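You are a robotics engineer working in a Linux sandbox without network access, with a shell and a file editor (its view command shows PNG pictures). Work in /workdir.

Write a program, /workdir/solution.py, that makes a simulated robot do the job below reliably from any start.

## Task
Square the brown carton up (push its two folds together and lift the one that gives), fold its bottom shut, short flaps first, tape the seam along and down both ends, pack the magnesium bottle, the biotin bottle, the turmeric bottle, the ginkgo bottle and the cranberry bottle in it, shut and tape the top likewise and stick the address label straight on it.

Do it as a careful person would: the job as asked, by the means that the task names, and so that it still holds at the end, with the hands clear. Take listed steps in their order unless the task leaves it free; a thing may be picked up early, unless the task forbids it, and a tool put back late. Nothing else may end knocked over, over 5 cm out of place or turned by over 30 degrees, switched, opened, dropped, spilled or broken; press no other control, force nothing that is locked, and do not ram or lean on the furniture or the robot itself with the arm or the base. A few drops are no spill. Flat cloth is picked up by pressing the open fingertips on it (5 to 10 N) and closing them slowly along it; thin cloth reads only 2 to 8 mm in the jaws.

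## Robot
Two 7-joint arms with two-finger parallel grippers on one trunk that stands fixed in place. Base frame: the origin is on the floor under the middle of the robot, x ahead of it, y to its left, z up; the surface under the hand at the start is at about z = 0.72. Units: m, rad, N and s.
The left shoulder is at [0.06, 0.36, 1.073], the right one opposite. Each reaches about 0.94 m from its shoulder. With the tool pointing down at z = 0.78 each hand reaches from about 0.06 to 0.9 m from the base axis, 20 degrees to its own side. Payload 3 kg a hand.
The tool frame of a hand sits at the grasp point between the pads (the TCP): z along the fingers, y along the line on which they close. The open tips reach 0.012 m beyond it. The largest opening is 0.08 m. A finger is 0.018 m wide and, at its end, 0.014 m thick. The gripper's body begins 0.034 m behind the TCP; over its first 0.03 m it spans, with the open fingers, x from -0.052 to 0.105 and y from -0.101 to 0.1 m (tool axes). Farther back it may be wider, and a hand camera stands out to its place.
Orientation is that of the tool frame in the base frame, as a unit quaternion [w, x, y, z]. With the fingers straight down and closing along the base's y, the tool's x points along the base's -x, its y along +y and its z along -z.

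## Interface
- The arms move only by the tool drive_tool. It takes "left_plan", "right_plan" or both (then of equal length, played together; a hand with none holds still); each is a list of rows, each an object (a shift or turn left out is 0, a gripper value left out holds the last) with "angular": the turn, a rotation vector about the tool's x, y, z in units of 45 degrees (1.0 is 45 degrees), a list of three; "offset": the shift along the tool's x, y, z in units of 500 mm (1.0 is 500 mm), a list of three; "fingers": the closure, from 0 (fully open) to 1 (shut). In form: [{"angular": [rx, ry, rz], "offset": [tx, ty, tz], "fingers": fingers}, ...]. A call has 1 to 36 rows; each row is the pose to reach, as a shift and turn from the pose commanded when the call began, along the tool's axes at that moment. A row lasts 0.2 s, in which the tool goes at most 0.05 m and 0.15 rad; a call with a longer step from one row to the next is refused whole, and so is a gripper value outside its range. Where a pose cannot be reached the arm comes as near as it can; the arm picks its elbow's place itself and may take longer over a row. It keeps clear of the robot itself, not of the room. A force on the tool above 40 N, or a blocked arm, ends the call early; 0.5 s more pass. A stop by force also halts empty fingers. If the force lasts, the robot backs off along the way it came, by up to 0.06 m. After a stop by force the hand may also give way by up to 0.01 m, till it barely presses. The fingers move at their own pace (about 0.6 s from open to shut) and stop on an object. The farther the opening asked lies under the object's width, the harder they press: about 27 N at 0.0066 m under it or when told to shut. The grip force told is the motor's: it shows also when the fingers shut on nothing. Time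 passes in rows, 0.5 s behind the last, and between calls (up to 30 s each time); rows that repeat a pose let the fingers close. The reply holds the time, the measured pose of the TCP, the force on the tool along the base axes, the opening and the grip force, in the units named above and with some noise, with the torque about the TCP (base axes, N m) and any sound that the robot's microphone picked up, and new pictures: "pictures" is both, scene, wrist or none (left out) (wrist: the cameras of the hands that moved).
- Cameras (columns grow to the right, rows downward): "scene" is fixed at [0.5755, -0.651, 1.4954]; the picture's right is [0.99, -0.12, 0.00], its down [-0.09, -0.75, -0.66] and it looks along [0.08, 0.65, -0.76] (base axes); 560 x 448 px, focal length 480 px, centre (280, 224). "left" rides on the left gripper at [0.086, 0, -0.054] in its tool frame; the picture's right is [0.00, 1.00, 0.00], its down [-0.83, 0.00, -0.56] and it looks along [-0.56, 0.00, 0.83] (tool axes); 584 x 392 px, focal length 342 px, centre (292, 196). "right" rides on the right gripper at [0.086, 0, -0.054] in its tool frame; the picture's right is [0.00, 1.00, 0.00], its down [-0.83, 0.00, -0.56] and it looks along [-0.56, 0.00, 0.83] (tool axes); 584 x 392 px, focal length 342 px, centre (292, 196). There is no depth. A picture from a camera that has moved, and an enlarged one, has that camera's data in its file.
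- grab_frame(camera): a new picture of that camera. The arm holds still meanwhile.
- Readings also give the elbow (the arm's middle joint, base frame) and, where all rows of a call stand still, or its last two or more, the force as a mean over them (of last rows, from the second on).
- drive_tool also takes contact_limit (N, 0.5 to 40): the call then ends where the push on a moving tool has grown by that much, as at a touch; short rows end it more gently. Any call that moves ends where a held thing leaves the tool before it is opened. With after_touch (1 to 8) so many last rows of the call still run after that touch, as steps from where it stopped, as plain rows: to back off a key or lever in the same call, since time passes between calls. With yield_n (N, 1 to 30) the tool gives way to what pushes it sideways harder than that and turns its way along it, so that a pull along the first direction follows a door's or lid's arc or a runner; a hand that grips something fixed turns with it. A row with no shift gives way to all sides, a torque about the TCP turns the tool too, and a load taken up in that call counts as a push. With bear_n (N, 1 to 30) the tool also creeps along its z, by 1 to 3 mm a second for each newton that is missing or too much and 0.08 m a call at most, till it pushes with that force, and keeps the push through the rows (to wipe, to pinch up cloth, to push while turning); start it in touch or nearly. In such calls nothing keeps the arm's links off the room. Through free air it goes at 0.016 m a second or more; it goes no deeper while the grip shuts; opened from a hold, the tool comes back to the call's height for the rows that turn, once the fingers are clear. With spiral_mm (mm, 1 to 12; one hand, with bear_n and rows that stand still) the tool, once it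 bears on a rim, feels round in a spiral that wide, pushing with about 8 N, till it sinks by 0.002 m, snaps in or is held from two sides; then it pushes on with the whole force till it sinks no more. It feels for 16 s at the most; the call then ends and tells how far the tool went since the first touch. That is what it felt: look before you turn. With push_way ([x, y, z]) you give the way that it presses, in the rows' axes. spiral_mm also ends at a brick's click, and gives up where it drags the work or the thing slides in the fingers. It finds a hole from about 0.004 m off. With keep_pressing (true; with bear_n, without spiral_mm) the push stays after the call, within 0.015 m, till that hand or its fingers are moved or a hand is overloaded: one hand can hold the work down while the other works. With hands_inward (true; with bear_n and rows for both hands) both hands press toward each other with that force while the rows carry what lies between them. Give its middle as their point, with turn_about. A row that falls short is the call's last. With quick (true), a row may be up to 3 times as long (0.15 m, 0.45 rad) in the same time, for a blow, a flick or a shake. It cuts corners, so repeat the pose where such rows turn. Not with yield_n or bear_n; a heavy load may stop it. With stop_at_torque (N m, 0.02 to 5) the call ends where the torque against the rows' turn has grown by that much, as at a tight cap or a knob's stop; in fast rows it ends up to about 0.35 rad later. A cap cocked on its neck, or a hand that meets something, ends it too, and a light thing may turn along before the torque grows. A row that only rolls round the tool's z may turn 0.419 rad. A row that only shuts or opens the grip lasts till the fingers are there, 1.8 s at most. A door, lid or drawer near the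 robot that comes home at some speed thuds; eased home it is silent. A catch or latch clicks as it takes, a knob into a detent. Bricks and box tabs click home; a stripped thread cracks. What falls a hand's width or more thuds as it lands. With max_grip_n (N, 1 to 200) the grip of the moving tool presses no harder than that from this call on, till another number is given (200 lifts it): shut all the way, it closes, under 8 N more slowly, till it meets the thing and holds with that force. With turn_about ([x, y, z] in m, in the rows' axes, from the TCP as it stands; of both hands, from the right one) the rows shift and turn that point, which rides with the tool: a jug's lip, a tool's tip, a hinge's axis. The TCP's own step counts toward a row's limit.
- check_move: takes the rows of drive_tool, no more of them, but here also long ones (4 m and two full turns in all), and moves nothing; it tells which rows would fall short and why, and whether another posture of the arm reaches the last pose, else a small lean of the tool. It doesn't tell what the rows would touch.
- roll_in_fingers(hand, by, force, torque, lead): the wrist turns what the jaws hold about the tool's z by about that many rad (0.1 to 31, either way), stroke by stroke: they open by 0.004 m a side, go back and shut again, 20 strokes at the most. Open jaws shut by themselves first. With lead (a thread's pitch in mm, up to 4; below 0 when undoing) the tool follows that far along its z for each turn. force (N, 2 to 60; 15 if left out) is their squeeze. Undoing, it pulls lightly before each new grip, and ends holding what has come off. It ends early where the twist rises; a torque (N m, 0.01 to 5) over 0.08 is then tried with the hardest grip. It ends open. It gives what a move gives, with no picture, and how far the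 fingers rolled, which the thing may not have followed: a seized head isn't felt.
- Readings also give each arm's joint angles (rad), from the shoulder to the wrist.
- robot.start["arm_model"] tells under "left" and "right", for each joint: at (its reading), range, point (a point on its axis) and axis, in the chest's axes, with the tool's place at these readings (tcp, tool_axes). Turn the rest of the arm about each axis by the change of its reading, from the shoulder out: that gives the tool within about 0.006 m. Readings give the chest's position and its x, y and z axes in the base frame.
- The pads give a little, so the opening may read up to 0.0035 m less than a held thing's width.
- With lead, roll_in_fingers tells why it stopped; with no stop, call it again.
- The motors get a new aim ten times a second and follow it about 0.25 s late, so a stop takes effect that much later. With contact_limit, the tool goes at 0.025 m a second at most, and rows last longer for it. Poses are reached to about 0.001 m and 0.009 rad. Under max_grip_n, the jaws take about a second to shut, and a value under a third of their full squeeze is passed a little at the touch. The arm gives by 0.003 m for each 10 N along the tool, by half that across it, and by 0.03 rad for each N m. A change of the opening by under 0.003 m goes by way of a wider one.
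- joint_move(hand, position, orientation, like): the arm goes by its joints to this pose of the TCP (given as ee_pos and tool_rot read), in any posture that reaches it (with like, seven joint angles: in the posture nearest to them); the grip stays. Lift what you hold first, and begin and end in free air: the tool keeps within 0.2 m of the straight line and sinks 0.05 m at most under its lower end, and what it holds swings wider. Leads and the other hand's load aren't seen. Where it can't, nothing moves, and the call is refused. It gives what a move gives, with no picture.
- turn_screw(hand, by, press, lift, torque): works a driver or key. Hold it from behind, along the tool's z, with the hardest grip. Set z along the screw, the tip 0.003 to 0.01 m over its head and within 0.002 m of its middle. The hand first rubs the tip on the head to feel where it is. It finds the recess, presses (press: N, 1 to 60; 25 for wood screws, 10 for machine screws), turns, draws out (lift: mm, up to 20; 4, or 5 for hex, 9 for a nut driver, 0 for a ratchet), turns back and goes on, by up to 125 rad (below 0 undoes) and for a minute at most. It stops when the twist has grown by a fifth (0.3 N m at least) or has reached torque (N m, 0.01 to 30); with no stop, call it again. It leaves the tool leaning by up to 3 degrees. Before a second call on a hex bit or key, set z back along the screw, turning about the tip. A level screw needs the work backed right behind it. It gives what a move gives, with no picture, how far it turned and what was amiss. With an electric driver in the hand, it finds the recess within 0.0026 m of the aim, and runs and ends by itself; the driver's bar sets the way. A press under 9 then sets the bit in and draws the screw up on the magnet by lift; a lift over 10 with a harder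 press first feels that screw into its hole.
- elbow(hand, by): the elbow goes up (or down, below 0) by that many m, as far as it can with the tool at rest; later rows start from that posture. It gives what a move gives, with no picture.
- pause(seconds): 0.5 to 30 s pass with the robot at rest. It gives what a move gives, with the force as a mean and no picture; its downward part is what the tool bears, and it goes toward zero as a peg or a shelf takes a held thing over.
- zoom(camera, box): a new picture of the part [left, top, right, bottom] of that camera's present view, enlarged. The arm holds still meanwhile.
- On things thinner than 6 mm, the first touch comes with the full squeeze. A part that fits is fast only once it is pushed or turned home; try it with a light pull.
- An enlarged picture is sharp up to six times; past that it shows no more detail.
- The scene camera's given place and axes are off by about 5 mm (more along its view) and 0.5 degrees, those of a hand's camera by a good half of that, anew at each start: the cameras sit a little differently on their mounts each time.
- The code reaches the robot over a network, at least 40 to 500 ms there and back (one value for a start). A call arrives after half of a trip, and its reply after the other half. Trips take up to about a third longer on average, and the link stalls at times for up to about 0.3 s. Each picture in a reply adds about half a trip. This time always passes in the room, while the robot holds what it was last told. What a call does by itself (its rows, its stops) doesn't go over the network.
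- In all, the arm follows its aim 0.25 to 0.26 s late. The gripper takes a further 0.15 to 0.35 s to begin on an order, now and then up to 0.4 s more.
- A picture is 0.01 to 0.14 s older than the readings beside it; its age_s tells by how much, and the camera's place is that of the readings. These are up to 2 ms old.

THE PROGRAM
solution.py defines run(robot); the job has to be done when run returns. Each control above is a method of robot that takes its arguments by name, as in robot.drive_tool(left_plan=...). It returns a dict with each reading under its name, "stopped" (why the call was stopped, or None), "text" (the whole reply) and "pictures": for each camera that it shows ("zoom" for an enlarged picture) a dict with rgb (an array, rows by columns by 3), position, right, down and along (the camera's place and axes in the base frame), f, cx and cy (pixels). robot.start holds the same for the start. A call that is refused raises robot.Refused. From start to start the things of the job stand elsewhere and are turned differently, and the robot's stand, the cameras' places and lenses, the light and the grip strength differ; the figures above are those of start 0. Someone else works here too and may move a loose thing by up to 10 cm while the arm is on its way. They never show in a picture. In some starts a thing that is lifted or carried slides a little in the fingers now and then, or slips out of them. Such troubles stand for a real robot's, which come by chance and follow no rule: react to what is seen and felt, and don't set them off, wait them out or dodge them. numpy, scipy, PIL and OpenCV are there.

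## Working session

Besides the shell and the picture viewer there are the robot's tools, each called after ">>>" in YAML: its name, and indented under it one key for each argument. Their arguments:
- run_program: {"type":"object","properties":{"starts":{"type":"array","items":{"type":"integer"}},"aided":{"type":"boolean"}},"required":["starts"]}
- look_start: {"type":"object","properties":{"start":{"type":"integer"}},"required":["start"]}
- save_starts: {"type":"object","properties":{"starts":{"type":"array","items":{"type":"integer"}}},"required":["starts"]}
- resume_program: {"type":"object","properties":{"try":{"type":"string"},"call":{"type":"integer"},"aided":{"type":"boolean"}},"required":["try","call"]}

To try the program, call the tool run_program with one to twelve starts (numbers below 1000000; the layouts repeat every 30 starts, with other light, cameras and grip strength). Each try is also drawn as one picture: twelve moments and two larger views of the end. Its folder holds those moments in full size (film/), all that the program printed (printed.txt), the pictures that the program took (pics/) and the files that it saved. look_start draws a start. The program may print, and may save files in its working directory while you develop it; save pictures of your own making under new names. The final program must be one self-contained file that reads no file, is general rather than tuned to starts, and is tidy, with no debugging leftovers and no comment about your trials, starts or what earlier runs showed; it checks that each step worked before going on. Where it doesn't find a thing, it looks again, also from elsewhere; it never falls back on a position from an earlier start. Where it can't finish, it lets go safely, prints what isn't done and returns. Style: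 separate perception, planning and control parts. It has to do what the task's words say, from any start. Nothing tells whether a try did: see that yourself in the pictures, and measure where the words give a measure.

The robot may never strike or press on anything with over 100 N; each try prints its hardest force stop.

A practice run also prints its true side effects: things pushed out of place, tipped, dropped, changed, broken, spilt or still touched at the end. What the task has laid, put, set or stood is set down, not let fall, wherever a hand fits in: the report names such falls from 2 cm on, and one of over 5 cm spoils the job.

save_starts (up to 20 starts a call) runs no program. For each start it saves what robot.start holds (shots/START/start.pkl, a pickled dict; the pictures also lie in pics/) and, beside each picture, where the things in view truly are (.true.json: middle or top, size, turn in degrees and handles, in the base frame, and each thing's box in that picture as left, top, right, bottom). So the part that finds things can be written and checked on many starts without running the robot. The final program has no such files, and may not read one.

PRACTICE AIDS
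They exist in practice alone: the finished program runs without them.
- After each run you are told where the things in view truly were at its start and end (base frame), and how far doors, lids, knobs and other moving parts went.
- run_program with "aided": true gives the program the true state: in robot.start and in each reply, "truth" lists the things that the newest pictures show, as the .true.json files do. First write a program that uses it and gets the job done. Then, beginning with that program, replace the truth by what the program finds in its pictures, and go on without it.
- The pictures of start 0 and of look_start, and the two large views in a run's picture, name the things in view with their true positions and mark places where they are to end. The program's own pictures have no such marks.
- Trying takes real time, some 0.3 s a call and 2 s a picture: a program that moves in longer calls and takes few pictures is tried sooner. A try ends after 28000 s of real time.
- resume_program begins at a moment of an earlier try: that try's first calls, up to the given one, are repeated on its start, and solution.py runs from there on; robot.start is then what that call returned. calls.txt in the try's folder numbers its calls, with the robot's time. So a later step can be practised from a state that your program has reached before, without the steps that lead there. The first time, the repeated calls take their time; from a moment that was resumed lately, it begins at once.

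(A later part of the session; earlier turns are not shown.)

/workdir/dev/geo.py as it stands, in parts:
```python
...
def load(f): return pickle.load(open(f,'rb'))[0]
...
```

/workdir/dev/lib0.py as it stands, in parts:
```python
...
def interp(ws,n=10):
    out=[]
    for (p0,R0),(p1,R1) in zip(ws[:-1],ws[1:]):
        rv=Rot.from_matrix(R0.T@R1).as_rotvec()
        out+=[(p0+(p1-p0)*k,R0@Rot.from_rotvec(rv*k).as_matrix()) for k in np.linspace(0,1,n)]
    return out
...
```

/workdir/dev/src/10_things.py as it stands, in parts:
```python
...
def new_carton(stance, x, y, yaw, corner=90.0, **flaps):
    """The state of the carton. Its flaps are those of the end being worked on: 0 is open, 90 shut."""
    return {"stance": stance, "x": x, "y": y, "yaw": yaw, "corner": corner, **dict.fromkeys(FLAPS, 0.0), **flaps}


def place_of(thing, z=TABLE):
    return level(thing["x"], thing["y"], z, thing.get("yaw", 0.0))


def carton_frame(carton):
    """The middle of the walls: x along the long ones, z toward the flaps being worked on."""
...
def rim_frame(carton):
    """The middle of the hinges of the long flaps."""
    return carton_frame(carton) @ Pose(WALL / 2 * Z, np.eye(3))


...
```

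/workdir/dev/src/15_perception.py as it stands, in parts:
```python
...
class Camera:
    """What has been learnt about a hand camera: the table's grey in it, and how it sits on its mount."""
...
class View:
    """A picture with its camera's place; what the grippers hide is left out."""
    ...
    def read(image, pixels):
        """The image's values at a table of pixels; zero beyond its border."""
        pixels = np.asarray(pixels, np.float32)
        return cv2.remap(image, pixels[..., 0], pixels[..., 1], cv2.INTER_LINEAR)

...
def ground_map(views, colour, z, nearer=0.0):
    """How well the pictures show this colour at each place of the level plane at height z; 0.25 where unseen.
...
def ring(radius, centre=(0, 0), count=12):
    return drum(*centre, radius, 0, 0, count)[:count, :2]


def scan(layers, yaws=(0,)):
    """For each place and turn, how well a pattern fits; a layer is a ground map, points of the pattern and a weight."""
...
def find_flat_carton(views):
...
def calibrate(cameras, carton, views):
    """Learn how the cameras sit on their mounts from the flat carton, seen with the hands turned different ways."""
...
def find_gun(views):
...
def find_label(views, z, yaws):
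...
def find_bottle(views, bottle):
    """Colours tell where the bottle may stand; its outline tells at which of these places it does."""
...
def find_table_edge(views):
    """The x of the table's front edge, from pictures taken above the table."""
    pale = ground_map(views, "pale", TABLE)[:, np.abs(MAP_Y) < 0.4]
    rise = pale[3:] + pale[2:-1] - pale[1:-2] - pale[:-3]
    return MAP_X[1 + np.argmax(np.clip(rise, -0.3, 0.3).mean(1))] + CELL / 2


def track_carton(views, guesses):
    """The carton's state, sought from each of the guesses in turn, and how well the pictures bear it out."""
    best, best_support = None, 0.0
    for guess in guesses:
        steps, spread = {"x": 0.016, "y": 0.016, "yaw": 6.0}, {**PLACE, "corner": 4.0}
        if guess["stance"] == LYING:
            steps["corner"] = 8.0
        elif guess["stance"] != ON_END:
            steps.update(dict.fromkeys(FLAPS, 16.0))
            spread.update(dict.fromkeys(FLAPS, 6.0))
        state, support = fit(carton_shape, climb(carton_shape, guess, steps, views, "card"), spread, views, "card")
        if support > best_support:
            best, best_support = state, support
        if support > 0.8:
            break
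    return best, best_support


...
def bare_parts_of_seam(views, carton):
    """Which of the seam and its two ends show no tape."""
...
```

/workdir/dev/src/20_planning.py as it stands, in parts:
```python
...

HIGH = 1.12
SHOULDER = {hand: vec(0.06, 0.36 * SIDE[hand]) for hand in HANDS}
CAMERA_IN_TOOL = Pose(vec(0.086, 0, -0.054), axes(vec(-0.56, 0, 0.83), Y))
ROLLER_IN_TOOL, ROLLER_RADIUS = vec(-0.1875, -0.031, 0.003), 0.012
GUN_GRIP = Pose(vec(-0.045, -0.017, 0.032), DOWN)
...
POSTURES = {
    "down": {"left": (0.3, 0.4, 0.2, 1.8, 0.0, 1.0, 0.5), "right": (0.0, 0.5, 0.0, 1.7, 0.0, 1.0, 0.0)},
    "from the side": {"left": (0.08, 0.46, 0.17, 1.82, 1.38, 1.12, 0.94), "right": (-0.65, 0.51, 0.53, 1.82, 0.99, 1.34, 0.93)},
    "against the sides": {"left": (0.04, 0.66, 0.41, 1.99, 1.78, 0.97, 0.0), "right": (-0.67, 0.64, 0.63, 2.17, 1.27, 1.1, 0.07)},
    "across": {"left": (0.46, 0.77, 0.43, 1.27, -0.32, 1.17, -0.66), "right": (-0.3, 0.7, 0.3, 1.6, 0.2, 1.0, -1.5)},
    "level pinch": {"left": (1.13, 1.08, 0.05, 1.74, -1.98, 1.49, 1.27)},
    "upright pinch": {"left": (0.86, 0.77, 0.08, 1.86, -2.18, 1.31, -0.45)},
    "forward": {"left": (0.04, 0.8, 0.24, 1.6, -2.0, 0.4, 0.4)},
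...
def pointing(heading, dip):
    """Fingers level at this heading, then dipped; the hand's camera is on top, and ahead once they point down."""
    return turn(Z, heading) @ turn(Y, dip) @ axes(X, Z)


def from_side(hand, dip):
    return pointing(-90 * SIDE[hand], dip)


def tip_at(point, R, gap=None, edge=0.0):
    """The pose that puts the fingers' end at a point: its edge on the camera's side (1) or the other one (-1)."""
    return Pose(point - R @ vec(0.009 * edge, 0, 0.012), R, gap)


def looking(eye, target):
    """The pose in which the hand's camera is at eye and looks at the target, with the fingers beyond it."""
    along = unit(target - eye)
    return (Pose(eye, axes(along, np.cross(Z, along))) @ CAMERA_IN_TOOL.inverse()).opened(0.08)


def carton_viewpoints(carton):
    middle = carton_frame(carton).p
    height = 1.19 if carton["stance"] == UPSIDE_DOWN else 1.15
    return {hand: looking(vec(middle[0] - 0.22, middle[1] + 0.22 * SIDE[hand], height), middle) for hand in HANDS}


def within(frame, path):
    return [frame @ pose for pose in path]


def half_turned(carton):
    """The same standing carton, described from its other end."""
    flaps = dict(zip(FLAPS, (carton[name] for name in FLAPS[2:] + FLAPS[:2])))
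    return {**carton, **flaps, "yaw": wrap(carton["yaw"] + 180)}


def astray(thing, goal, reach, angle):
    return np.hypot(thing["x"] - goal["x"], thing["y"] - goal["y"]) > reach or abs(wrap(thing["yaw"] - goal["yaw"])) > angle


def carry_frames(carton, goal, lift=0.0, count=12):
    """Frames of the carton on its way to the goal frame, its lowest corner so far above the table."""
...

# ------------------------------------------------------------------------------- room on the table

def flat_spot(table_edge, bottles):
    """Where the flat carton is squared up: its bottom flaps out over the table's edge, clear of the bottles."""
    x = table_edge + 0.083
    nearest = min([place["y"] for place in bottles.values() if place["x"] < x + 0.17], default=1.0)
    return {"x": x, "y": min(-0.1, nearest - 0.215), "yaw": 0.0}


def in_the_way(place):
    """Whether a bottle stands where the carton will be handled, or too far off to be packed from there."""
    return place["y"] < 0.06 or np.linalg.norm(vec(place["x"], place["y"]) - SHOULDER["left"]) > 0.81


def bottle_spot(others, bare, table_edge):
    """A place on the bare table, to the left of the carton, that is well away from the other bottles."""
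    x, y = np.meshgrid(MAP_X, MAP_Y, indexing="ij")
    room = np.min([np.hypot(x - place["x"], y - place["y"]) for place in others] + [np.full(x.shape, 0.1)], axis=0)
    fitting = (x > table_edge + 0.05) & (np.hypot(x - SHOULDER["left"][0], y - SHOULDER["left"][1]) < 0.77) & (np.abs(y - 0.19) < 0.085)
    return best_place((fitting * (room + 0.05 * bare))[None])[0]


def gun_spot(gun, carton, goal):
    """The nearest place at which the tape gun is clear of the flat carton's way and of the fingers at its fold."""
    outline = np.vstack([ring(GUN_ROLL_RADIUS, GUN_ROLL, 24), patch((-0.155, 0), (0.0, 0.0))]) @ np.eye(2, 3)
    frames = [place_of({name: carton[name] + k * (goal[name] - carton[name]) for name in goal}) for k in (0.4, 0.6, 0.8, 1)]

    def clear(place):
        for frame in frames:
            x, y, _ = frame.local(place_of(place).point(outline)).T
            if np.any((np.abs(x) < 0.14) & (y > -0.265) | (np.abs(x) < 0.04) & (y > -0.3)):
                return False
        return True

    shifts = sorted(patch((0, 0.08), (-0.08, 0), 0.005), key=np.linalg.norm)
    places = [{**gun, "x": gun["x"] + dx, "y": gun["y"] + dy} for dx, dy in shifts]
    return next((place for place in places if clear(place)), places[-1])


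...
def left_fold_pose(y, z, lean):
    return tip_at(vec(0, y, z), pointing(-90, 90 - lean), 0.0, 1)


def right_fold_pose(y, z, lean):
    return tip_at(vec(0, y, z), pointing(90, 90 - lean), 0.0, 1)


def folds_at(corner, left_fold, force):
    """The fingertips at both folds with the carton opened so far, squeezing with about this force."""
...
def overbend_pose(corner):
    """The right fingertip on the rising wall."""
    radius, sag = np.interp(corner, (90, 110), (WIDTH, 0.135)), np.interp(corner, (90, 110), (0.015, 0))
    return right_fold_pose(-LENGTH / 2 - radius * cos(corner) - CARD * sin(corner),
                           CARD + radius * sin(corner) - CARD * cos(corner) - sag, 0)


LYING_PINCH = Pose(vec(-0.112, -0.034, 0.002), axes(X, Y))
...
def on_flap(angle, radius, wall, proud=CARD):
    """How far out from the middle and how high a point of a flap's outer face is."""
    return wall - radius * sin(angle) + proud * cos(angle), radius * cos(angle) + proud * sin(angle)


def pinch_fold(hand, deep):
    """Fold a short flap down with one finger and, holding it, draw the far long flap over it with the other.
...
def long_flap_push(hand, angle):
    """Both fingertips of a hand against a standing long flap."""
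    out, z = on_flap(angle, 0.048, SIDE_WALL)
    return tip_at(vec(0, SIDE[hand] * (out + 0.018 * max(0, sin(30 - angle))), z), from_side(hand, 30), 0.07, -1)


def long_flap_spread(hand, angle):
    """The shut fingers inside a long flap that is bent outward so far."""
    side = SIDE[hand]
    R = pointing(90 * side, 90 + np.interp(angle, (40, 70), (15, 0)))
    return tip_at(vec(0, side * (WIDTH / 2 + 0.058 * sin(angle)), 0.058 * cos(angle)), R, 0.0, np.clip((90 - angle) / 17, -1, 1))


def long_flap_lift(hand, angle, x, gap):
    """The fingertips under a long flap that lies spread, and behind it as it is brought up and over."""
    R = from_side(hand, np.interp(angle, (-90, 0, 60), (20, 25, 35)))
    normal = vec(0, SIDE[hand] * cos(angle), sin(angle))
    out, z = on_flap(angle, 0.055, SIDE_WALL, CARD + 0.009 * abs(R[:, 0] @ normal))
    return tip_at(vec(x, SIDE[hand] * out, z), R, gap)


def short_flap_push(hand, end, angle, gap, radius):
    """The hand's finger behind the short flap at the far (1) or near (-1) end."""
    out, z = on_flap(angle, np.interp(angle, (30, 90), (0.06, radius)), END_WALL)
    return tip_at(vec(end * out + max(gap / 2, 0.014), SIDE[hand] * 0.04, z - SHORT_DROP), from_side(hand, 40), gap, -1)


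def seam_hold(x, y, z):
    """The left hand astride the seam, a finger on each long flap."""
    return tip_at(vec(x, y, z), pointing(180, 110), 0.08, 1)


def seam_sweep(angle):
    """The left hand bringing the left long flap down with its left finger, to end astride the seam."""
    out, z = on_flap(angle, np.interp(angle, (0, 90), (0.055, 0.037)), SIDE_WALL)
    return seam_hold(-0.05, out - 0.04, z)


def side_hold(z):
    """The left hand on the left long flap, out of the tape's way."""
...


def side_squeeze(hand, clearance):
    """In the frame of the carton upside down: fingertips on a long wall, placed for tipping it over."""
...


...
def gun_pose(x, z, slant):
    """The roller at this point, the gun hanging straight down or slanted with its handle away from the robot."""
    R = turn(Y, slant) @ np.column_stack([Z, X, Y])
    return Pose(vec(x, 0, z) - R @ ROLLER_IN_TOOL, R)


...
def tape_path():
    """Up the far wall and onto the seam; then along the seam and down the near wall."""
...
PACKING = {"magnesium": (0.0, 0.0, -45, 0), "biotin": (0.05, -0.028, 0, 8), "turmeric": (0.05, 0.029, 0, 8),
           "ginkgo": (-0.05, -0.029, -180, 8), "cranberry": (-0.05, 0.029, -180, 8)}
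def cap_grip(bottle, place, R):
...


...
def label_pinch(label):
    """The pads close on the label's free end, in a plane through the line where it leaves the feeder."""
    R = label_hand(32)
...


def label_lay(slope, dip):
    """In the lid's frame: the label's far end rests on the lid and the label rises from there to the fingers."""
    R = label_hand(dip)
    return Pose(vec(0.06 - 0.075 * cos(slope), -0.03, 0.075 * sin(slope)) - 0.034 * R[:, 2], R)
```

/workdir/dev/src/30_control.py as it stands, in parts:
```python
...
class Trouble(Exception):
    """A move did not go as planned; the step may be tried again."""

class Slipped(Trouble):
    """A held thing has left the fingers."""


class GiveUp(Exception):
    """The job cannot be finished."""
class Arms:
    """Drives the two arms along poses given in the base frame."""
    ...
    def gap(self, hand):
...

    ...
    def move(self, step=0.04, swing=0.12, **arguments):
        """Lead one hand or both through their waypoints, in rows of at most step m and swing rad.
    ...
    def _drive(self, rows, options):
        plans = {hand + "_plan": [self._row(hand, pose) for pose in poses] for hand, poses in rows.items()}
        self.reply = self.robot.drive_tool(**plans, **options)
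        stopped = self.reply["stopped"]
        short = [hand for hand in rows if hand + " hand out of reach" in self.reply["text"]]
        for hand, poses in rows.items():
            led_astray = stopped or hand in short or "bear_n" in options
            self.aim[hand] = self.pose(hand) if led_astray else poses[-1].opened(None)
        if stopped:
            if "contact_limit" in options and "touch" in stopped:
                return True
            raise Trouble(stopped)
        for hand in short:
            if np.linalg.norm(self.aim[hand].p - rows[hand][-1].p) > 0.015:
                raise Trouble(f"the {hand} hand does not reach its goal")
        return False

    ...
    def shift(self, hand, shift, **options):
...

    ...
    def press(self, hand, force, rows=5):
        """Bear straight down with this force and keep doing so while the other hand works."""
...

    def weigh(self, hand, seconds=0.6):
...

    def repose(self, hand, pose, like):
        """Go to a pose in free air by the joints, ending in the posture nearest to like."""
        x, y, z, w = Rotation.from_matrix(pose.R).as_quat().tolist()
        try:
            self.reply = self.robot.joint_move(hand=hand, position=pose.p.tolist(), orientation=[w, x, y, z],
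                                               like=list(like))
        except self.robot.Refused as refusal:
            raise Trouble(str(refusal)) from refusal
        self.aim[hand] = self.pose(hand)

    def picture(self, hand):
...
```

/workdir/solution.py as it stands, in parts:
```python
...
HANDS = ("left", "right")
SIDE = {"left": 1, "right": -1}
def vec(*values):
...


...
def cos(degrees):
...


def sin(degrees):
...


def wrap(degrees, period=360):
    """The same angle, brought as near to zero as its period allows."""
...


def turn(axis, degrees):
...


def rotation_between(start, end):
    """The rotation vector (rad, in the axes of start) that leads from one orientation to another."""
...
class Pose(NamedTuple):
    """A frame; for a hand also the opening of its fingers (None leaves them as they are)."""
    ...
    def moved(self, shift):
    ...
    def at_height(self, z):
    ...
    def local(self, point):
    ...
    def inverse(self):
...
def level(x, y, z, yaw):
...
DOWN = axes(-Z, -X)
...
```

```bash
cd /workdir; python3 - <<'EOF'
p='dev/src/20_planning.py'; s=open(p).read()
s=s.replace("R = turn(Y, slant) @ np.column_stack([Z, X, Y])","R = turn(Y, -slant) @ np.column_stack([Z, X, Y])").replace("slanted with its handle away from the robot","slanted with its handle toward the robot")
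s=s.replace("(x > table_edge + 0.05) & (np.hypot(x - SHOULDER[\"left\"][0], y - SHOULDER[\"left\"][1]) < 0.77) & (np.abs(y - 0.19) < 0.085)","(x > table_edge + 0.045) & (x < 0.78) & (y > 0.11) & (y < 0.28)")
s=s.replace("vec(0.06 - 0.075 * cos(slope), -0.03,","vec(0.05 - 0.075 * cos(slope), -0.03,")
s=s.replace('''

# ------------------------------------------------------------------------------- room on the table
''','''

def flap_pinch(carton, goal):
    """In the carton's frame: the left hand pinching the more upright long flap, to slide the carton to the goal."""
    name = min(HANDS, key=lambda flap: abs(carton[flap]))
    out, z = on_flap(carton[name], 0.059, SIDE_WALL, 0)
    midway = carton["yaw"] + wrap(goal["yaw"] - carton["yaw"]) / 2
    heading = min((0, 180), key=lambda turned: abs(wrap(turned + midway - 80)))
    return Pose(vec(0, SIDE[name] * out, WALL / 2 + z), pointing(heading, 90), 0.03)


# ------------------------------------------------------------------------------- room on the table
''')
open(p,'w').write(s)
p='dev/src/30_control.py'; s=open(p).read()
s=s.replace('"touch" in stopped','"as much as was asked" in stopped')
s=s.replace('''class Slipped(Trouble):
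    """A held thing has left the fingers."""


''','')
s=s.replace('''    def repose(self, hand, pose, like):
        """Go to a pose in free air by the joints, ending in the posture nearest to like."""
''','''    def settle(self, **goals):
        """Go to these poses and take out what the arms miss them by; gives what had to be added to each."""
        self.move(**goals, step=0.005)
        for _ in range(2):
            self.move(**{hand: self.aim[hand].moved(0.7 * (goal.p - self.pose(hand).p)) for hand, goal in goals.items()})
        return {hand: self.aim[hand].p - goal.p for hand, goal in goals.items()}

    def rise(self, height):
        """Lift the hands that are lower than this."""
        low = {hand: pose.at_height(height) for hand, pose in self.aim.items() if pose.p[2] < height - 0.005}
        if low:
            self.move(**low)

    def repose(self, hand, pose, posture):
        """Go to a pose in free air by the joints, ending near the named posture."""
''').replace("like=list(like))","like=list(POSTURES[posture][hand]))")
open(p,'w').write(s)
EOF
cat > dev/src/40_job.py <<'EOF'
# ========================================================================================= the job


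class Job:
    """Looks at the carton, does the step that its state calls for, and looks again to see what came of it."""
    TRIES = 4

    def __init__(self, robot):
        self.arms = Arms(robot)
        self.cameras = {hand: Camera(hand) for hand in HANDS}
        self.carton = None
        self.expected = []
        self.table_edge = None
        self.bare_table = None
        self.bottles = {}
        self.gun = self.gun_home = self.label = None
        self.in_hand = dict.fromkeys(HANDS)
        self.sealed = set()
        self.packed = []
        self.labelled = False
        self.tries = {}

    def run(self):
        self.survey()
        self.work()

    def work(self):
        while True:
            try:
                self.look()
                step = self.next_step()
                if step is None:
                    return
                self.tries[step.__name__] = self.tries.get(step.__name__, 0) + 1
                if self.tries[step.__name__] > self.TRIES + 5 * (step == self.pack):
                    raise GiveUp(f"the step '{step.__name__.replace('_', ' ')}' does not succeed")
                step()
            except Trouble as trouble:
                print("Trying again:", trouble)
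                self.tries["trouble"] = self.tries.get("trouble", 0) + 1
                if self.tries["trouble"] > 12:
                    raise GiveUp(str(trouble)) from trouble
                self.back_off()

    def next_step(self):
        carton = self.carton
        less, more = sorted((carton["left"], carton["right"]))
        if carton["stance"] == LYING:
            if any(in_the_way(place) for place in self.bottles.values()):
                return self.make_room
            opened = carton["corner"] > 12
            if astray(carton, self.spot(), 0.009 + 0.025 * opened, 3 + 2 * opened) or carton["x"] > self.table_edge + 0.094:
                return self.draw_near
            return self.square_up if opened else self.push_folds
        if carton["stance"] == UPSIDE_DOWN:
            if "bottom" in self.sealed:
                return self.tip_over
            if less > 30:
                return self.seal
            if astray(carton, self.spot(), 0.025, 8):
                return self.slide
            return self.fold_bottom_in if more < 38 else self.fold_bottom_shut
        if carton["stance"] == ON_END:
            return self.stand_upright
        if "top" in self.sealed:
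            return None if self.labelled else self.stick_label
        if len(self.packed) < len(BOTTLES):
            if more > -70:
                return self.slide if not self.packed and more > -20 and astray(carton, self.spot(), 0.012, 5) else self.spread_flaps
            return self.pack
        return self.seal if less > 30 else self.shut_top

    def spot(self):
        """Where the carton belongs for the work that is due."""
        carton = self.carton
        if carton["stance"] == LYING:
            return flat_spot(self.table_edge, self.bottles)
        return standing_spot(self.table_edge, self.bottles, carton["stance"], max(carton["left"], carton["right"]) >= 38)

    # ------------------------------------------------------------------------------------- looking

    def view(self, hand):
        hands = {name: self.arms.pose(name).opened(self.arms.gap(name)) for name in HANDS}
        return View(self.arms.picture(hand), self.cameras[hand], hands)

    def views_from(self, **poses):
        self.arms.move(**poses)
        return [self.view(hand) for hand in poses]

    def seek(self, name, find, hand, near):
        """Look for a thing from one place after another, beginning where it is thought to be."""
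        views = []
        for eye, target in viewpoints(hand, near):
            views = views[-1:] + self.views_from(**{hand: looking(eye, target)})
            found = find(views) if len(views) > 1 else None
            if found:
                return found
        raise GiveUp(f"the {name} is nowhere to be seen")

    def survey(self):
        front = self.views_from(left=Pose(vec(0.52, 0.1, 1.08), DOWN, 0.08), right=Pose(vec(0.5, -0.24, 1.08), DOWN, 0.08))
        above = self.views_from(left=Pose(vec(0.7, 0.1, 1.07), pointing(90, 90)), right=Pose(vec(0.7, -0.4, 1.07), pointing(-90, 90)))
        carton = find_flat_carton(front) or find_flat_carton(above)
        if carton is None:
            raise GiveUp("the flat carton is nowhere to be seen")
        self.carton = calibrate(self.cameras, carton, front + above)
        left = front[:1] + self.views_from(left=Pose(vec(0.7, 0.32, 1.05), pointing(90, 90)))
        self.table_edge = find_table_edge(above + left[1:])
        self.bare_table = bare_table(left)
        self.label = find_label(left, LABEL_ON_FEEDER, np.arange(-60, 61, 4))
        self.gun = self.gun_home = find_gun([front[1], above[1]]) or self.seek("tape gun", find_gun, "right", None)
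        for bottle in BOTTLES:
            self.bottles[bottle.name] = find_bottle(left, bottle) or self.seek_bottle(bottle, None)

    def seek_bottle(self, bottle, near):
        return self.seek(bottle.name + " bottle", lambda views: find_bottle(views, bottle), "left", near)

    def look(self):
        """Find the carton anew with both cameras, from a second pair of places if the first leaves doubt."""
        guesses = self.expected + [self.carton]
        self.arms.rise(HIGH - 0.04)
        for wide in (False, True):
            poses = carton_viewpoints(guesses[0], wide)
            for hand, pose in poses.items():
                self.come(hand, pose, "down")
            if self.recognise(self.views_from(**poses), guesses):
                self.expected = []
                return
        raise Trouble("the carton cannot be made out")

    def recognise(self, views, guesses):
        carton, support = track_carton(views, guesses)
        if support > 0.6:
            standing = carton["stance"] in (UPSIDE_DOWN, UPRIGHT)
            self.carton = half_turned(carton) if standing and abs(wrap(carton["yaw"] + 45)) > 90 else carton
        return support > 0.6

    def glance(self, *hands):
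        """Bring the carton's state up to date from where these hands are; tells how far it has moved."""
        before = self.carton
        if not self.recognise([self.view(hand) for hand in hands], self.expected + [before]):
            raise Trouble("the carton cannot be made out")
        self.expected = []
        return np.hypot(self.carton["x"] - before["x"], self.carton["y"] - before["y"])

    def expect(self, **changes):
        self.expected.insert(0, {**self.carton, **changes})

    # -------------------------------------------------------------------------------------- moving

    def come(self, hand, pose, posture):
        """Bring a hand through the free air to a pose, by its joints if it has to turn far."""
        arms = self.arms
        if np.linalg.norm(rotation_between(arms.aim[hand].R, pose.R)) > 0.9:
            arms.repose(hand, pose.at_height(max(pose.p[2], HIGH - 0.04)), posture)
        arms.move(**{hand: [pose.at_height(max(pose.p[2], arms.aim[hand].p[2])), pose]})

    def stand_by(self, hand):
        """Take a hand out of the other's way, to where its camera sees the carton."""
        self.come(hand, side_viewpoint(hand, self.carton), "down")

    def back_off(self):
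        """Put down or let go of what is held, and take the hands up and away."""
        arms = self.arms
        for hand in HANDS[::-1]:
            for action in (self.unload, self.withdraw):
                try:
                    action(hand)
                except Trouble as trouble:
                    print("While backing off:", trouble)
        arms.rise(HIGH - 0.04)

    def unload(self, hand):
        held = self.in_hand[hand]
        if held and self.arms.gap(hand) > 0.012:
            self.arms.shift(hand, 0.02 * Z)
            if held == "gun":
                self.arms.move(right=self.arms.aim[hand].at_height(1.17))
                self.put_gun(self.gun)
            else:
                self.arms.move(left=self.arms.aim[hand].at_height(CARRY_HEIGHT))
                self.put_bottle(held.moved(0.0 * Z))
        self.in_hand[hand] = None

    def withdraw(self, hand):
        arms = self.arms
        here = arms.aim[hand]
        if here.p[2] < HIGH - 0.06:
            if 0.001 < arms.gap(hand) < 0.02:
                arms.grip(hand, 0.03)
            arms.move(**{hand: here.moved(-0.06 * here.R[:, 2])}, step=0.02)

    def pinch(self, pose, posture, approach=0.05):
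        """Close the left fingers on a flap."""
        self.come("left", pose.moved(-approach * pose.R[:, 2]), posture)
        self.arms.move(left=pose, step=0.02)
        if not 0.001 < self.arms.grip("left", 0.0) < 0.006:
            raise Trouble("the fingers did not catch the flap")

    def let_go_of_flap(self):
        if self.arms.gap("left") < 0.001:
            raise Trouble("the flap has slipped from the fingers")
        self.arms.grip("left", 0.03)
        self.arms.shift("left", 0.07 * Z)

    def carry_by_flap(self, goal, lift=0.0):
        """Bring the pinched carton into the goal's stance and place."""
        grip = carton_frame(self.carton).inverse() @ self.arms.aim["left"]
        self.expected = [goal]
        self.arms.move(left=[frame @ grip for frame in carry_frames(self.carton, carton_frame(goal), lift)], step=0.02)
        self.let_go_of_flap()

    # ---------------------------------------------------------------------------------- squaring up

    def make_room(self):
        self.stand_by("right")
        for bottle in BOTTLES:
            if in_the_way(self.bottles[bottle.name]):
                self.move_bottle_aside(bottle)

    def draw_near(self):
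        """Drag the lying carton to the table's edge under two fingertips."""
        arms, goal = self.arms, self.spot()
        aside = gun_spot(self.gun, self.carton, goal)
        if astray(self.gun, aside, 0.002, 1):
            self.stand_by("left")
            self.take_gun()
            self.put_gun(aside)
            return
        corner = self.carton["corner"]
        touch = tip_at(vec(0, -WIDTH * cos(corner) * (0.5 if corner < 12 else 1), 2 * CARD + WIDTH * sin(corner)), DOWN, 0.08)
        start = place_of(self.carton) @ touch
        self.stand_by("left")
        self.come("right", start.moved(0.03 * Z), "down")
        arms.move(right=start.moved(0.002 * Z), step=0.01)
        arms.move(right=[arms.aim["right"]] * 5, bear_n=6)
        self.expect(**goal)
        arms.move(right=(place_of(goal) @ touch).at_height(arms.aim["right"].p[2]), step=0.01, swing=0.05, bear_n=6)
        arms.shift("right", 0.05 * Z)

    def push_folds(self):
        """Push the two folds together, lift the one that gives, and open the carton till it stays partly open."""
        arms, place = self.arms, place_of(self.carton)
        left, right = LENGTH / 2, -LENGTH / 2 - WIDTH
        starts = {"left": place @ left_fold_pose(left + 0.005, 0.0037, 7), "right": place @ right_fold_pose(right - 0.005, 0.009, 10)}
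        for hand, pose in starts.items():
            self.come(hand, pose.at_height(0.95), "down")
        arms.move(**{hand: pose.moved(0.02 * Z) for hand, pose in starts.items()})
        trim = arms.settle(**starts)
        across = place.R[:, 1]

        def squeeze(inward, lift=0.0):
            arms.move(left=starts["left"].moved(trim["left"] - inward * across),
                      right=starts["right"].moved(trim["right"] + inward * across + lift * Z))
            return (arms.force("left") - arms.force("right")) @ across / 2, (arms.pose("left").p - arms.pose("right").p) @ across

        for inward in np.arange(0.004, 0.015, 0.0012):
            force, span = squeeze(inward)
            if force > 7:
                break
        else:
            raise Trouble("the fingers did not meet the folds")
        for more, lift in ((0.0015, 0.01), (0.003, 0.02), (0.005, 0.02), (0.007, 0.02), (0.009, 0.022)):
            if span - squeeze(inward + more, lift)[1] > 0.0027:
                break
        if span - (arms.pose("left").p - arms.pose("right").p) @ across < 0.0015:
            raise Trouble("the fold did not rise")
        fold = place.local(arms.pose("left").point(vec(0.009, 0, 0.012)))[1]
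        path = [folds_at(corner, fold - 0.0004 * (corner - 15), np.interp(corner, (20, 30, 50), (8, 5.5, 3.5)))
                for corner in range(20, 51, 5)]
        self.expect(corner=19.0, y=self.carton["y"] - 0.014)
        arms.move(**{hand: [(place @ poses[i]).moved(trim[hand]) for poses in path] for i, hand in enumerate(HANDS)},
                  step=0.005, swing=0.03)
        lowered = place @ right_fold_pose(fold - 0.014 - LENGTH - WIDTH * cos(18), CARD + WIDTH * sin(18), 10)
        arms.move(right=lowered, step=0.008)
        arms.move(left=arms.aim["left"].moved(0.005 * across + 0.15 * Z), right=lowered.moved(-0.015 * across))

    def square_up(self):
        """Holding the carton by a flap, bend it past square till it springs back to square; then stand it up."""
        arms, place = self.arms, place_of(self.carton)
        self.stand_by("right")
        self.pinch((place @ LYING_PINCH).opened(0.03), "level pinch", 0.065)
        for _ in range(3):
            corner = self.carton["corner"]
            if corner > 82:
                break
            start = place @ overbend_pose(corner - 1)
            self.come("right", start.moved(-0.02 * place.R[:, 1]), "down")
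            self.expect(corner=86.0)
            forth = [place @ overbend_pose(angle) for angle in np.linspace(corner, 136.5, 16)]
            back = [place @ overbend_pose(angle) for angle in np.linspace(136.5, 70, 8)]
            arms.move(right=forth + forth[-1:] * 5 + back, step=0.02)
            arms.shift("right", -0.03 * place.R[:, 1] + 0.15 * Z)
            self.stand_by("right")
            self.glance("right")
            place = place_of(self.carton)
        if self.carton["corner"] < 78:
            raise Trouble("the carton does not stay square")
        spot = standing_spot(self.table_edge, self.bottles, UPSIDE_DOWN, False)
        self.carry_by_flap(new_carton(UPSIDE_DOWN, **spot, corner=self.carton["corner"]))

    def slide(self):
        """Turn and shift the standing carton by an upright flap."""
        goal = {**self.carton, **self.spot()}
        self.stand_by("right")
        self.pinch(carton_frame(self.carton) @ flap_pinch(self.carton, goal), "across")
        self.carry_by_flap(goal, 0.003)

    # ---------------------------------------------------------------------------------- the bottom

    def fold_bottom_in(self):
        """Fold the short flaps down, and a long one over them far enough to keep them there."""
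        arms, deep = self.arms, self.carton["left"] > 20
        frame = rim_frame(self.carton) @ level(0, 0, 0, 90)
        ways = {hand: [within(frame, part) for part in pinch_fold(hand, deep)] for hand in HANDS}
        for hand in HANDS:
            self.come(hand, ways[hand][0][0].moved(0.06 * SIDE[hand] * Y), "from the side")
        self.expect(far=85.0, near=85.0, left=45.0 if deep else 28.0)
        for part, step in enumerate((0.02, 0.006, 0.04, 0.01)):
            arms.move(**{hand: ways[hand][part] for hand in HANDS}, step=step)
            if part == 1 and min(arms.force(hand)[2] for hand in HANDS) < 3:
                raise Trouble("a short flap is not under the finger")

    def fold_bottom_shut(self):
        """Press the leaning long flap down, which pins the carton, and fold the other one over."""
        arms, rim = self.arms, rim_frame(self.carton)
        second, first = sorted(HANDS, key=self.carton.get)
        angles = {first: (20, 45, 62, 80, 97, 97, 97, 97, 95, 75, 55, 35, 15),
                  second: (-15, 0, 5, 5, 0, 30, 60, 80, 95, 75, 55, 35, 15)}
        ways = {hand: [rim @ long_flap_push(hand, angle) for angle in angles[hand]] for hand in HANDS}
        for hand in HANDS:
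            self.come(hand, ways[hand][0].moved(vec(0, 0.05 * SIDE[hand], 0.03)), "from the side")
        arms.move(**{hand: way[0] for hand, way in ways.items()})
        self.expect(**{first: 52.0, second: 44.0})
        arms.move(**ways, step=0.006)
        arms.move(**{hand: arms.aim[hand].moved(vec(0, 0.03 * SIDE[hand], 0.06)) for hand in HANDS})

    def tip_over(self):
        """Take the carton between both hands and lay it on its end, the open top toward the robot."""
        arms, frame = self.arms, carton_frame(self.carton)
        goal = new_carton(ON_END, self.table_edge + 0.148, -0.18, 0.0, 180 - self.carton["corner"])
        for hand in HANDS:
            self.come(hand, (frame @ side_squeeze(hand, 0.03)).moved(0.05 * Z), "against the sides")
        arms.move(**{hand: frame @ side_squeeze(hand, 0.015) for hand in HANDS})
        for clearance in np.arange(-0.003, -0.0125, -0.0015):
            arms.move(**{hand: frame @ side_squeeze(hand, clearance) for hand in HANDS}, step=0.004)
            if (arms.force("left") - arms.force("right")) @ frame.R[:, 1] / 2 > 8:
                break
        else:
            raise Trouble("the hands did not meet the carton")
        self.expected = [goal]
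        frames = carry_frames(self.carton, carton_frame(goal) @ Pose(np.zeros(3), turn(Y, 180)), 0.01)
        arms.move(**{hand: [way @ side_squeeze(hand, clearance) for way in frames[:-1]] for hand in HANDS}, step=0.02)
        arms.move(**{hand: [frames[-1] @ side_squeeze(hand, c) for c in (clearance, 0.004, 0.025)] for hand in HANDS}, step=0.005)

    def stand_upright(self):
        frame = carton_frame(self.carton)
        self.stand_by("right")
        self.pinch(frame @ Pose(vec(0, SIDE_WALL, WALL / 2 + 0.064), pointing(0, 90), 0.04), "upright pinch")
        self.carry_by_flap(new_carton(UPRIGHT, self.table_edge + 0.135, -0.146, 0.0, self.carton["corner"]))

    # -------------------------------------------------------------------------------------- taping

    def take_gun(self):
        arms = self.arms
        for _ in range(4):
            believed = self.gun
            grip = place_of(believed) @ GUN_GRIP
            self.come("right", grip.moved(0.05 * grip.R[:, 0] + 0.21 * Z).opened(0.08), "down")
            self.gun = find_gun([self.view("right")]) or self.seek("tape gun", find_gun, "right", believed)
            if not astray(self.gun, believed, 0.015, 6):
                break
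        grip = place_of(self.gun) @ GUN_GRIP
        arms.move(right=[grip.moved(0.08 * Z).opened(0.05), grip.moved(0.025 * Z)])
        arms.settle(right=grip)
        if abs(arms.grip("right", 0.0) - 0.022) > 0.004:
            arms.grip("right", 0.05)
            raise Trouble("the fingers did not catch the tape gun's handle")
        self.in_hand["right"] = "gun"
        arms.shift("right", 0.04 * Z, step=0.02)

    def put_gun(self, place):
        arms, grip = self.arms, place_of(place) @ GUN_GRIP
        if arms.aim["right"].R[2, 2] > -0.9:
            arms.move(right=[Pose(vec(0.5, -0.4, 1.1), gun_pose(0, 0, 90).R), Pose(vec(0.6, -0.43, 1.0), DOWN), grip.moved(0.08 * Z)])
        arms.move(right=[grip.moved(0.04 * Z), grip.moved(0.012 * Z)])
        arms.move(right=grip.moved(-0.008 * Z), step=0.004, contact_limit=3)
        arms.grip("right", 0.05)
        self.in_hand["right"], self.gun = None, place
        arms.shift("right", 0.1 * Z)

    def seal(self):
        """Press the two leaning long flaps down and tape them."""
        rim = rim_frame(self.carton)
        self.come("right", Pose(vec(0.55, -0.42, HIGH - 0.04), DOWN), "down")
        self.come("left", rim @ seam_hold(-0.045, 0, 0.065), "down")
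        self.arms.move(left=rim @ seam_hold(-0.045, 0, -0.003), step=0.006)
        self.arms.press("left", 16)
        self.tape()

    def tape(self):
        """With the left hand holding the flaps shut, run the gun up the far end, along the seam and down the near end."""
        arms = self.arms
        end = "bottom" if self.carton["stance"] == UPSIDE_DOWN else "top"
        self.expect(**dict.fromkeys(FLAPS, 90.0))
        self.stand_by("right")
        self.glance("right")
        lid = rim_frame(self.carton).moved(CARD / 2 * Z)
        self.take_gun()
        first, second = tape_path()
        start = first[0]
        above = lid @ gun_pose(start.x + 0.028, 0.08, 0)
        arms.move(right=[arms.aim["right"]._replace(p=vec(0.68, -0.45, above.p[2] - 0.07)),
                         Pose(vec(0.7, -0.4, above.p[2] - 0.03), pointing(90, 90)), above.moved(vec(-0.015, -0.16, 0))])
        arms.move(right=[lid @ gun_pose(start.x + out, z, 0) for out, z in ((0.028, 0.03), (0.028, start.z), (0.014, start.z))])
        weight = arms.weigh("right", 1.0)
        miss = lid.local(arms.pose("right").point(ROLLER_IN_TOOL)) - lid.local(arms.aim["right"].point(ROLLER_IN_TOOL))
        if not arms.move(right=lid @ gun_pose(start.x - 0.014, start.z, 0), step=0.003, contact_limit=2.5):
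            raise Trouble("the tape gun did not meet the carton")
        trim = vec(lid.local(arms.pose("right").point(ROLLER_IN_TOOL))[0] - start.x, 0, 0) - miss
        trim = self.roll_along(lid, first, trim, weight)
        here = arms.aim["left"]
        arms.move(left=[here.moved(0.04 * Z), here.moved(vec(-0.01, 0.1, 0.07)),
                        Pose(here.p + vec(-0.01, 0.14, 0.07), pointing(-120, 60)), lid @ side_hold(0.04), lid @ side_hold(0.004)])
        arms.press("left", 20, 8)
        self.roll_along(lid, second, trim, weight)
        away = second[-1].x
        arms.move(right=[lid @ gun_pose(away - out, z, slant) for out, z, slant in ((0.038, -0.05, 65), (0.068, 0, 60), (0.068, 0.1, 40))],
                  step=0.01)
        arms.shift("left", vec(0, 0.05, 0.08))
        self.put_gun(self.gun_home if end == "top" else self.gun)
        self.inspect_tape(end)

    def roll_along(self, lid, path, trim, weight):
        """Lead the roller along the path, trimming its place by the force with which the carton bears it."""
        for point in path:
            sunk = trim - point.give * point.force * point.normal
            self.arms.move(right=(lid @ gun_pose(point.x, point.z, point.slant)).moved(lid.R @ sunk), step=0.008, swing=0.06)
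            force = (self.arms.force("right") - weight) @ lid.R @ point.normal
            trim = trim + point.normal * np.clip(0.5 * point.give * (force - point.force), -0.002, 0.002)
        return trim

    def inspect_tape(self, end):
        self.arms.rise(HIGH - 0.04)
        self.stand_by("right")
        views = []
        for pose, posture in seam_viewpoints(self.carton):
            self.come("left", pose, posture)
            views.append(self.view("left"))
        if self.recognise(views, [self.carton]) and min(self.carton[flap] for flap in HANDS) > 80:
            bare = bare_parts_of_seam(views, self.carton)
            if bare:
                print(f"The {end} has no tape " + " and ".join(bare))
            else:
                self.sealed.add(end)

    # ------------------------------------------------------------------------------------- packing

    def spread_flaps(self):
        """Bend the long top flaps outward till they stay level, out of the hand's way."""
        arms, rim = self.arms, rim_frame(self.carton)
        first = {hand: -self.carton[hand] - 14 for hand in HANDS}
        ways = {hand: [rim @ long_flap_spread(hand, angle) for angle in (*np.linspace(first[hand], 168, 14), 148, 128, 108, 88, 70)]
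                for hand in HANDS}
        for hand in HANDS:
            self.come(hand, ways[hand][0].moved(vec(0, 0.1 * SIDE[hand], 0.1)), "across")
        arms.move(**{hand: [way[0].moved(0.05 * Z), way[0]] for hand, way in ways.items()})
        self.expect(left=-92.0, right=-92.0)
        arms.move(**ways, step=0.007)

    def take_bottle(self, bottle, orient):
        """Grip a bottle by its cap and lift it; orient tells how to turn the hand for a place."""
        arms = self.arms
        for _ in range(4):
            believed = self.bottles[bottle.name]
            grip = cap_grip(bottle, believed, orient(believed))
            self.come("left", grip.moved(0.1 * Z).opened(0.08), "down")
            place = find_bottle([self.view("left")], bottle) or self.seek_bottle(bottle, believed)
            self.bottles[bottle.name] = place
            if not astray(place, believed, 0.012, 1):
                break
        grip = cap_grip(bottle, place, grip.R)
        arms.move(left=grip.moved(0.03 * Z).opened(bottle.cap_width + 0.022))
        arms.move(left=grip, step=0.01)
        if abs(arms.grip("left", 0.0) - bottle.cap_width + 0.001) > 0.003:
            arms.grip("left", 0.07)
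            raise Trouble(f"the fingers did not catch the {bottle.name} bottle")
        self.in_hand["left"] = grip
        arms.move(left=grip.at_height(CARRY_HEIGHT), step=0.025)

    def put_bottle(self, pose):
        arms = self.arms
        arms.move(left=[pose.at_height(CARRY_HEIGHT), pose.moved(0.012 * Z)], step=0.03)
        arms.move(left=pose.moved(-0.008 * Z), step=0.004, contact_limit=3)
        arms.grip("left", arms.gap("left") + 0.007)
        self.in_hand["left"] = None
        arms.move(left=arms.aim["left"].at_height(CARRY_HEIGHT))

    def move_bottle_aside(self, bottle):
        others = [place for name, place in self.bottles.items() if name != bottle.name]
        spot = bottle_spot(others, self.bare_table, self.table_edge)
        self.take_bottle(bottle, reaching)
        self.put_bottle(cap_grip(bottle, spot, self.arms.aim["left"].R))
        self.bottles[bottle.name] = spot

    def pack(self):
        arms = self.arms
        self.stand_by("right")
        for bottle in BOTTLES:
            if bottle.name in self.packed:
                continue
            x, y, yaw, lean = PACKING[bottle.name]
            held = turn(Y, -lean) @ DOWN
            self.take_bottle(bottle, lambda place: held)
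            rim = rim_frame(self.carton)
            arms.move(left=Pose(rim.point(vec(0, 0.2, 0)), turn(Z, yaw / 2) @ held).at_height(CARRY_HEIGHT))
            arms.move(left=arms.aim["left"]._replace(R=rim.R @ turn(Z, yaw) @ held))
            self.glance("right")
            rim = rim_frame(self.carton)
            slot = (rim @ Pose(vec(x, y, 0), turn(Z, yaw) @ held)).at_height(CARTON_FLOOR + bottle.height - 0.001)
            self.put_bottle(slot)
            self.packed.append(bottle.name)
            del self.bottles[bottle.name]
            arms.move(left=[Pose(rim.point(vec(0, 0.2, 0)), R).at_height(CARRY_HEIGHT) for R in (turn(Z, yaw / 2) @ DOWN, DOWN)])

    # ------------------------------------------------------------------------------------- the top

    def shut_top(self):
        """Fold the short flaps down and the long ones over them; one hand always presses, so the carton stays put."""
        arms, carton, rim = self.arms, self.carton, rim_frame(self.carton)

        def bring_over(hand, x, gap):
            way = [rim @ long_flap_lift(hand, angle, x, gap) for angle in np.linspace(carton[hand] - 12, 86, 20)]
            outside = way[0].moved(0.038 * SIDE[hand] * rim.R[:, 1])
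            arms.move(**{hand: [arms.aim[hand].moved(vec(0, 0.03 * SIDE[hand], 0.04)), outside.moved(0.07 * Z), outside, way[0]]})
            arms.move(**{hand: way}, step=0.01)

        def fold_short(hand, end, gap, radius):
            way = [rim @ short_flap_push(hand, end, angle, gap, radius) for angle in np.linspace(-15, 92, 13)]
            arms.move(**{hand: [arms.aim[hand].at_height(way[0].p[2] + 0.05), way[0].moved(0.05 * Z), way[0]]})
            arms.move(**{hand: way}, step=0.008)
            arms.press(hand, 14)

        for hand in HANDS:
            self.come(hand, rim @ Pose(vec(0, 0.17 * SIDE[hand], 0.12), from_side(hand, 40), 0.0), "from the side")
        self.expect(far=88.0, near=88.0, right=45.0, left=13.0)
        if carton["right"] < 20:
            hold = rim @ tip_at(vec(-0.02, 0.066, 0), from_side("left", 40), 0.04, -1)
            arms.move(left=[hold.moved(0.05 * Z), hold])
            arms.press("left", 14)
            fold_short("right", 1, 0.0, 0.05)
            fold_short("left", -1, 0.08, 0.066)
        bring_over("right", 0.085, 0.0)
        arms.press("right", 14)
        if carton["left"] < 0:
            bring_over("left", -0.03, 0.06)
            arms.move(left=[rim @ long_flap_lift("left", angle, -0.03, 0.06) for angle in (75, 55, 35, 15, -5)], step=0.015)
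        way = [rim @ seam_sweep(angle) for angle in np.linspace(-10, 86, 11)]
        arms.move(left=[arms.aim["left"].moved(vec(-0.02, 0.03, 0.07)), Pose(way[0].p + vec(-0.02, 0.04, 0.09), pointing(-120, 60)),
                        way[0].moved(0.06 * Z), way[0]])
        arms.move(left=way, step=0.01)
        arms.press("left", 20)
        arms.move(right=[arms.aim["right"].moved(vec(0, -0.04, 0.05)), arms.aim["right"]._replace(p=vec(0.64, -0.38, HIGH - 0.04))])
        self.expected = []
        self.tape()

    def stick_label(self):
        arms, lid = self.arms, rim_frame(self.carton).moved(CARD / 2 * Z)

        def on_lid():
            return find_label([self.view("right")], lid.p[2], self.carton["yaw"] + np.arange(-88, 90, 4))

        self.stand_by("right")
        label = on_lid()
        if label is None:
            self.label = self.seek("label", lambda views: find_label(views, LABEL_ON_FEEDER, np.arange(-60, 61, 4)), "left", self.label)
            pinch, feeder = label_pinch(self.label), place_of(self.label)
            self.come("left", pinch.moved(-0.07 * pinch.R[:, 2]), "forward")
            arms.move(left=pinch, step=0.02)
            arms.grip("left", 0.0)
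            arms.move(left=[arms.aim["left"].moved(feeder.R @ vec(-back, 0, up))
                            for back, up in ((0.02, 0.005), (0.06, 0.015), (0.11, 0.03), (0.14, 0.08))], step=0.01)
            way = [lid @ label_lay(*angles) for angles in ((52, 32), (45, 34), (35, 37), (25, 40), (15, 44), (7, 48), (1, 48))]
            arms.move(left=[arms.aim["left"].at_height(0.99), way[0].at_height(0.99), way[0].moved(0.03 * Z)], step=0.03)
            arms.move(left=way, step=0.01)
            arms.grip("left", 0.012)
            arms.shift("left", lid.R @ vec(-0.05, 0, 0.005), step=0.005)
            arms.shift("left", lid.R @ vec(-0.03, 0, 0.15))
            self.stand_by("left")
            label = on_lid()
            if label is None:
                raise Trouble("the label is not on the lid")
        self.stand_by("left")
        sheet = place_of(label, label["z"])
        dabs = [sheet @ tip_at(vec(x, y, 0.002), DOWN, 0.0) for x in (0.0, 0.04, -0.04) for y in (-0.018, 0.018)]
        self.come("right", dabs[0].moved(0.02 * Z), "down")
        for dab in dabs:
            arms.move(right=[arms.aim["right"].at_height(dab.p[2] + 0.012), dab.moved(0.012 * Z), dab], step=0.02)
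            arms.move(right=[dab] * 7, bear_n=10)
        arms.shift("right", 0.1 * Z)
        self.labelled = True

    def undone(self):
        """The parts of the job that are not known to be done."""
        parts = [("squaring the carton", self.carton is not None and self.carton["stance"] != LYING),
                 ("shutting and taping the bottom", "bottom" in self.sealed),
                 *((f"packing the {bottle.name} bottle", bottle.name in self.packed) for bottle in BOTTLES),
                 ("shutting and taping the top", "top" in self.sealed), ("sticking the label on", self.labelled)]
        return [name for name, done in parts if not done]


def run(robot):
    job = Job(robot)
    try:
        job.run()
    except (GiveUp, Trouble) as reason:
        print("Giving up:", reason)
        job.back_off()
    undone = job.undone()
    print("Not done: " + "; ".join(undone) if undone else "The carton is packed, taped and labelled.")
EOF
python3 - <<'EOF'
p='/workdir/dev/src/20_planning.py'; s=open(p).read()
a=s.index('def carton_viewpoints'); b=s.index('def within')
s=s[:a]+'''def carton_viewpoints(carton, wide):
    middle = carton_frame(carton).p
    back, out = (0.18, 0.33) if wide else (0.22, 0.22)
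    height = (1.19 if carton["stance"] == UPSIDE_DOWN else 1.15) + 0.04 * wide
    return {hand: looking(vec(middle[0] - back, middle[1] + out * SIDE[hand], height), middle) for hand in HANDS}


def side_viewpoint(hand, carton):
    middle = carton_frame(carton).p
    return looking(vec(0.44, middle[1] + 0.38 * SIDE[hand], 1.16), middle)


def seam_viewpoints(carton):
    """Poses, with their postures, from which the left camera sees the seam with its near and with its far end."""
    rim = rim_frame(carton)
    return [(looking(rim.point(vec(-0.27, 0.05, 0.24)), rim.point(vec(-0.03, 0, -0.02))), "down"),
            (rim @ Pose(vec(0.15, 0.04, 0.17), pointing(0, 72), 0.08), "across")]


def viewpoints(hand, near):
    """Places for a camera with what to look at: around the place where a thing was, then all over the table."""
    targets = [vec(near["x"], near["y"], TABLE)] if near else []
    targets += [vec(0.75, y * SIDE[hand], TABLE) for y in (0.38, 0.15, -0.05)]
    return [(vec(min(target[0] - 0.22, 0.64), target[1] + aside, 1.1), target) for target in targets for aside in (0.1, -0.1)]


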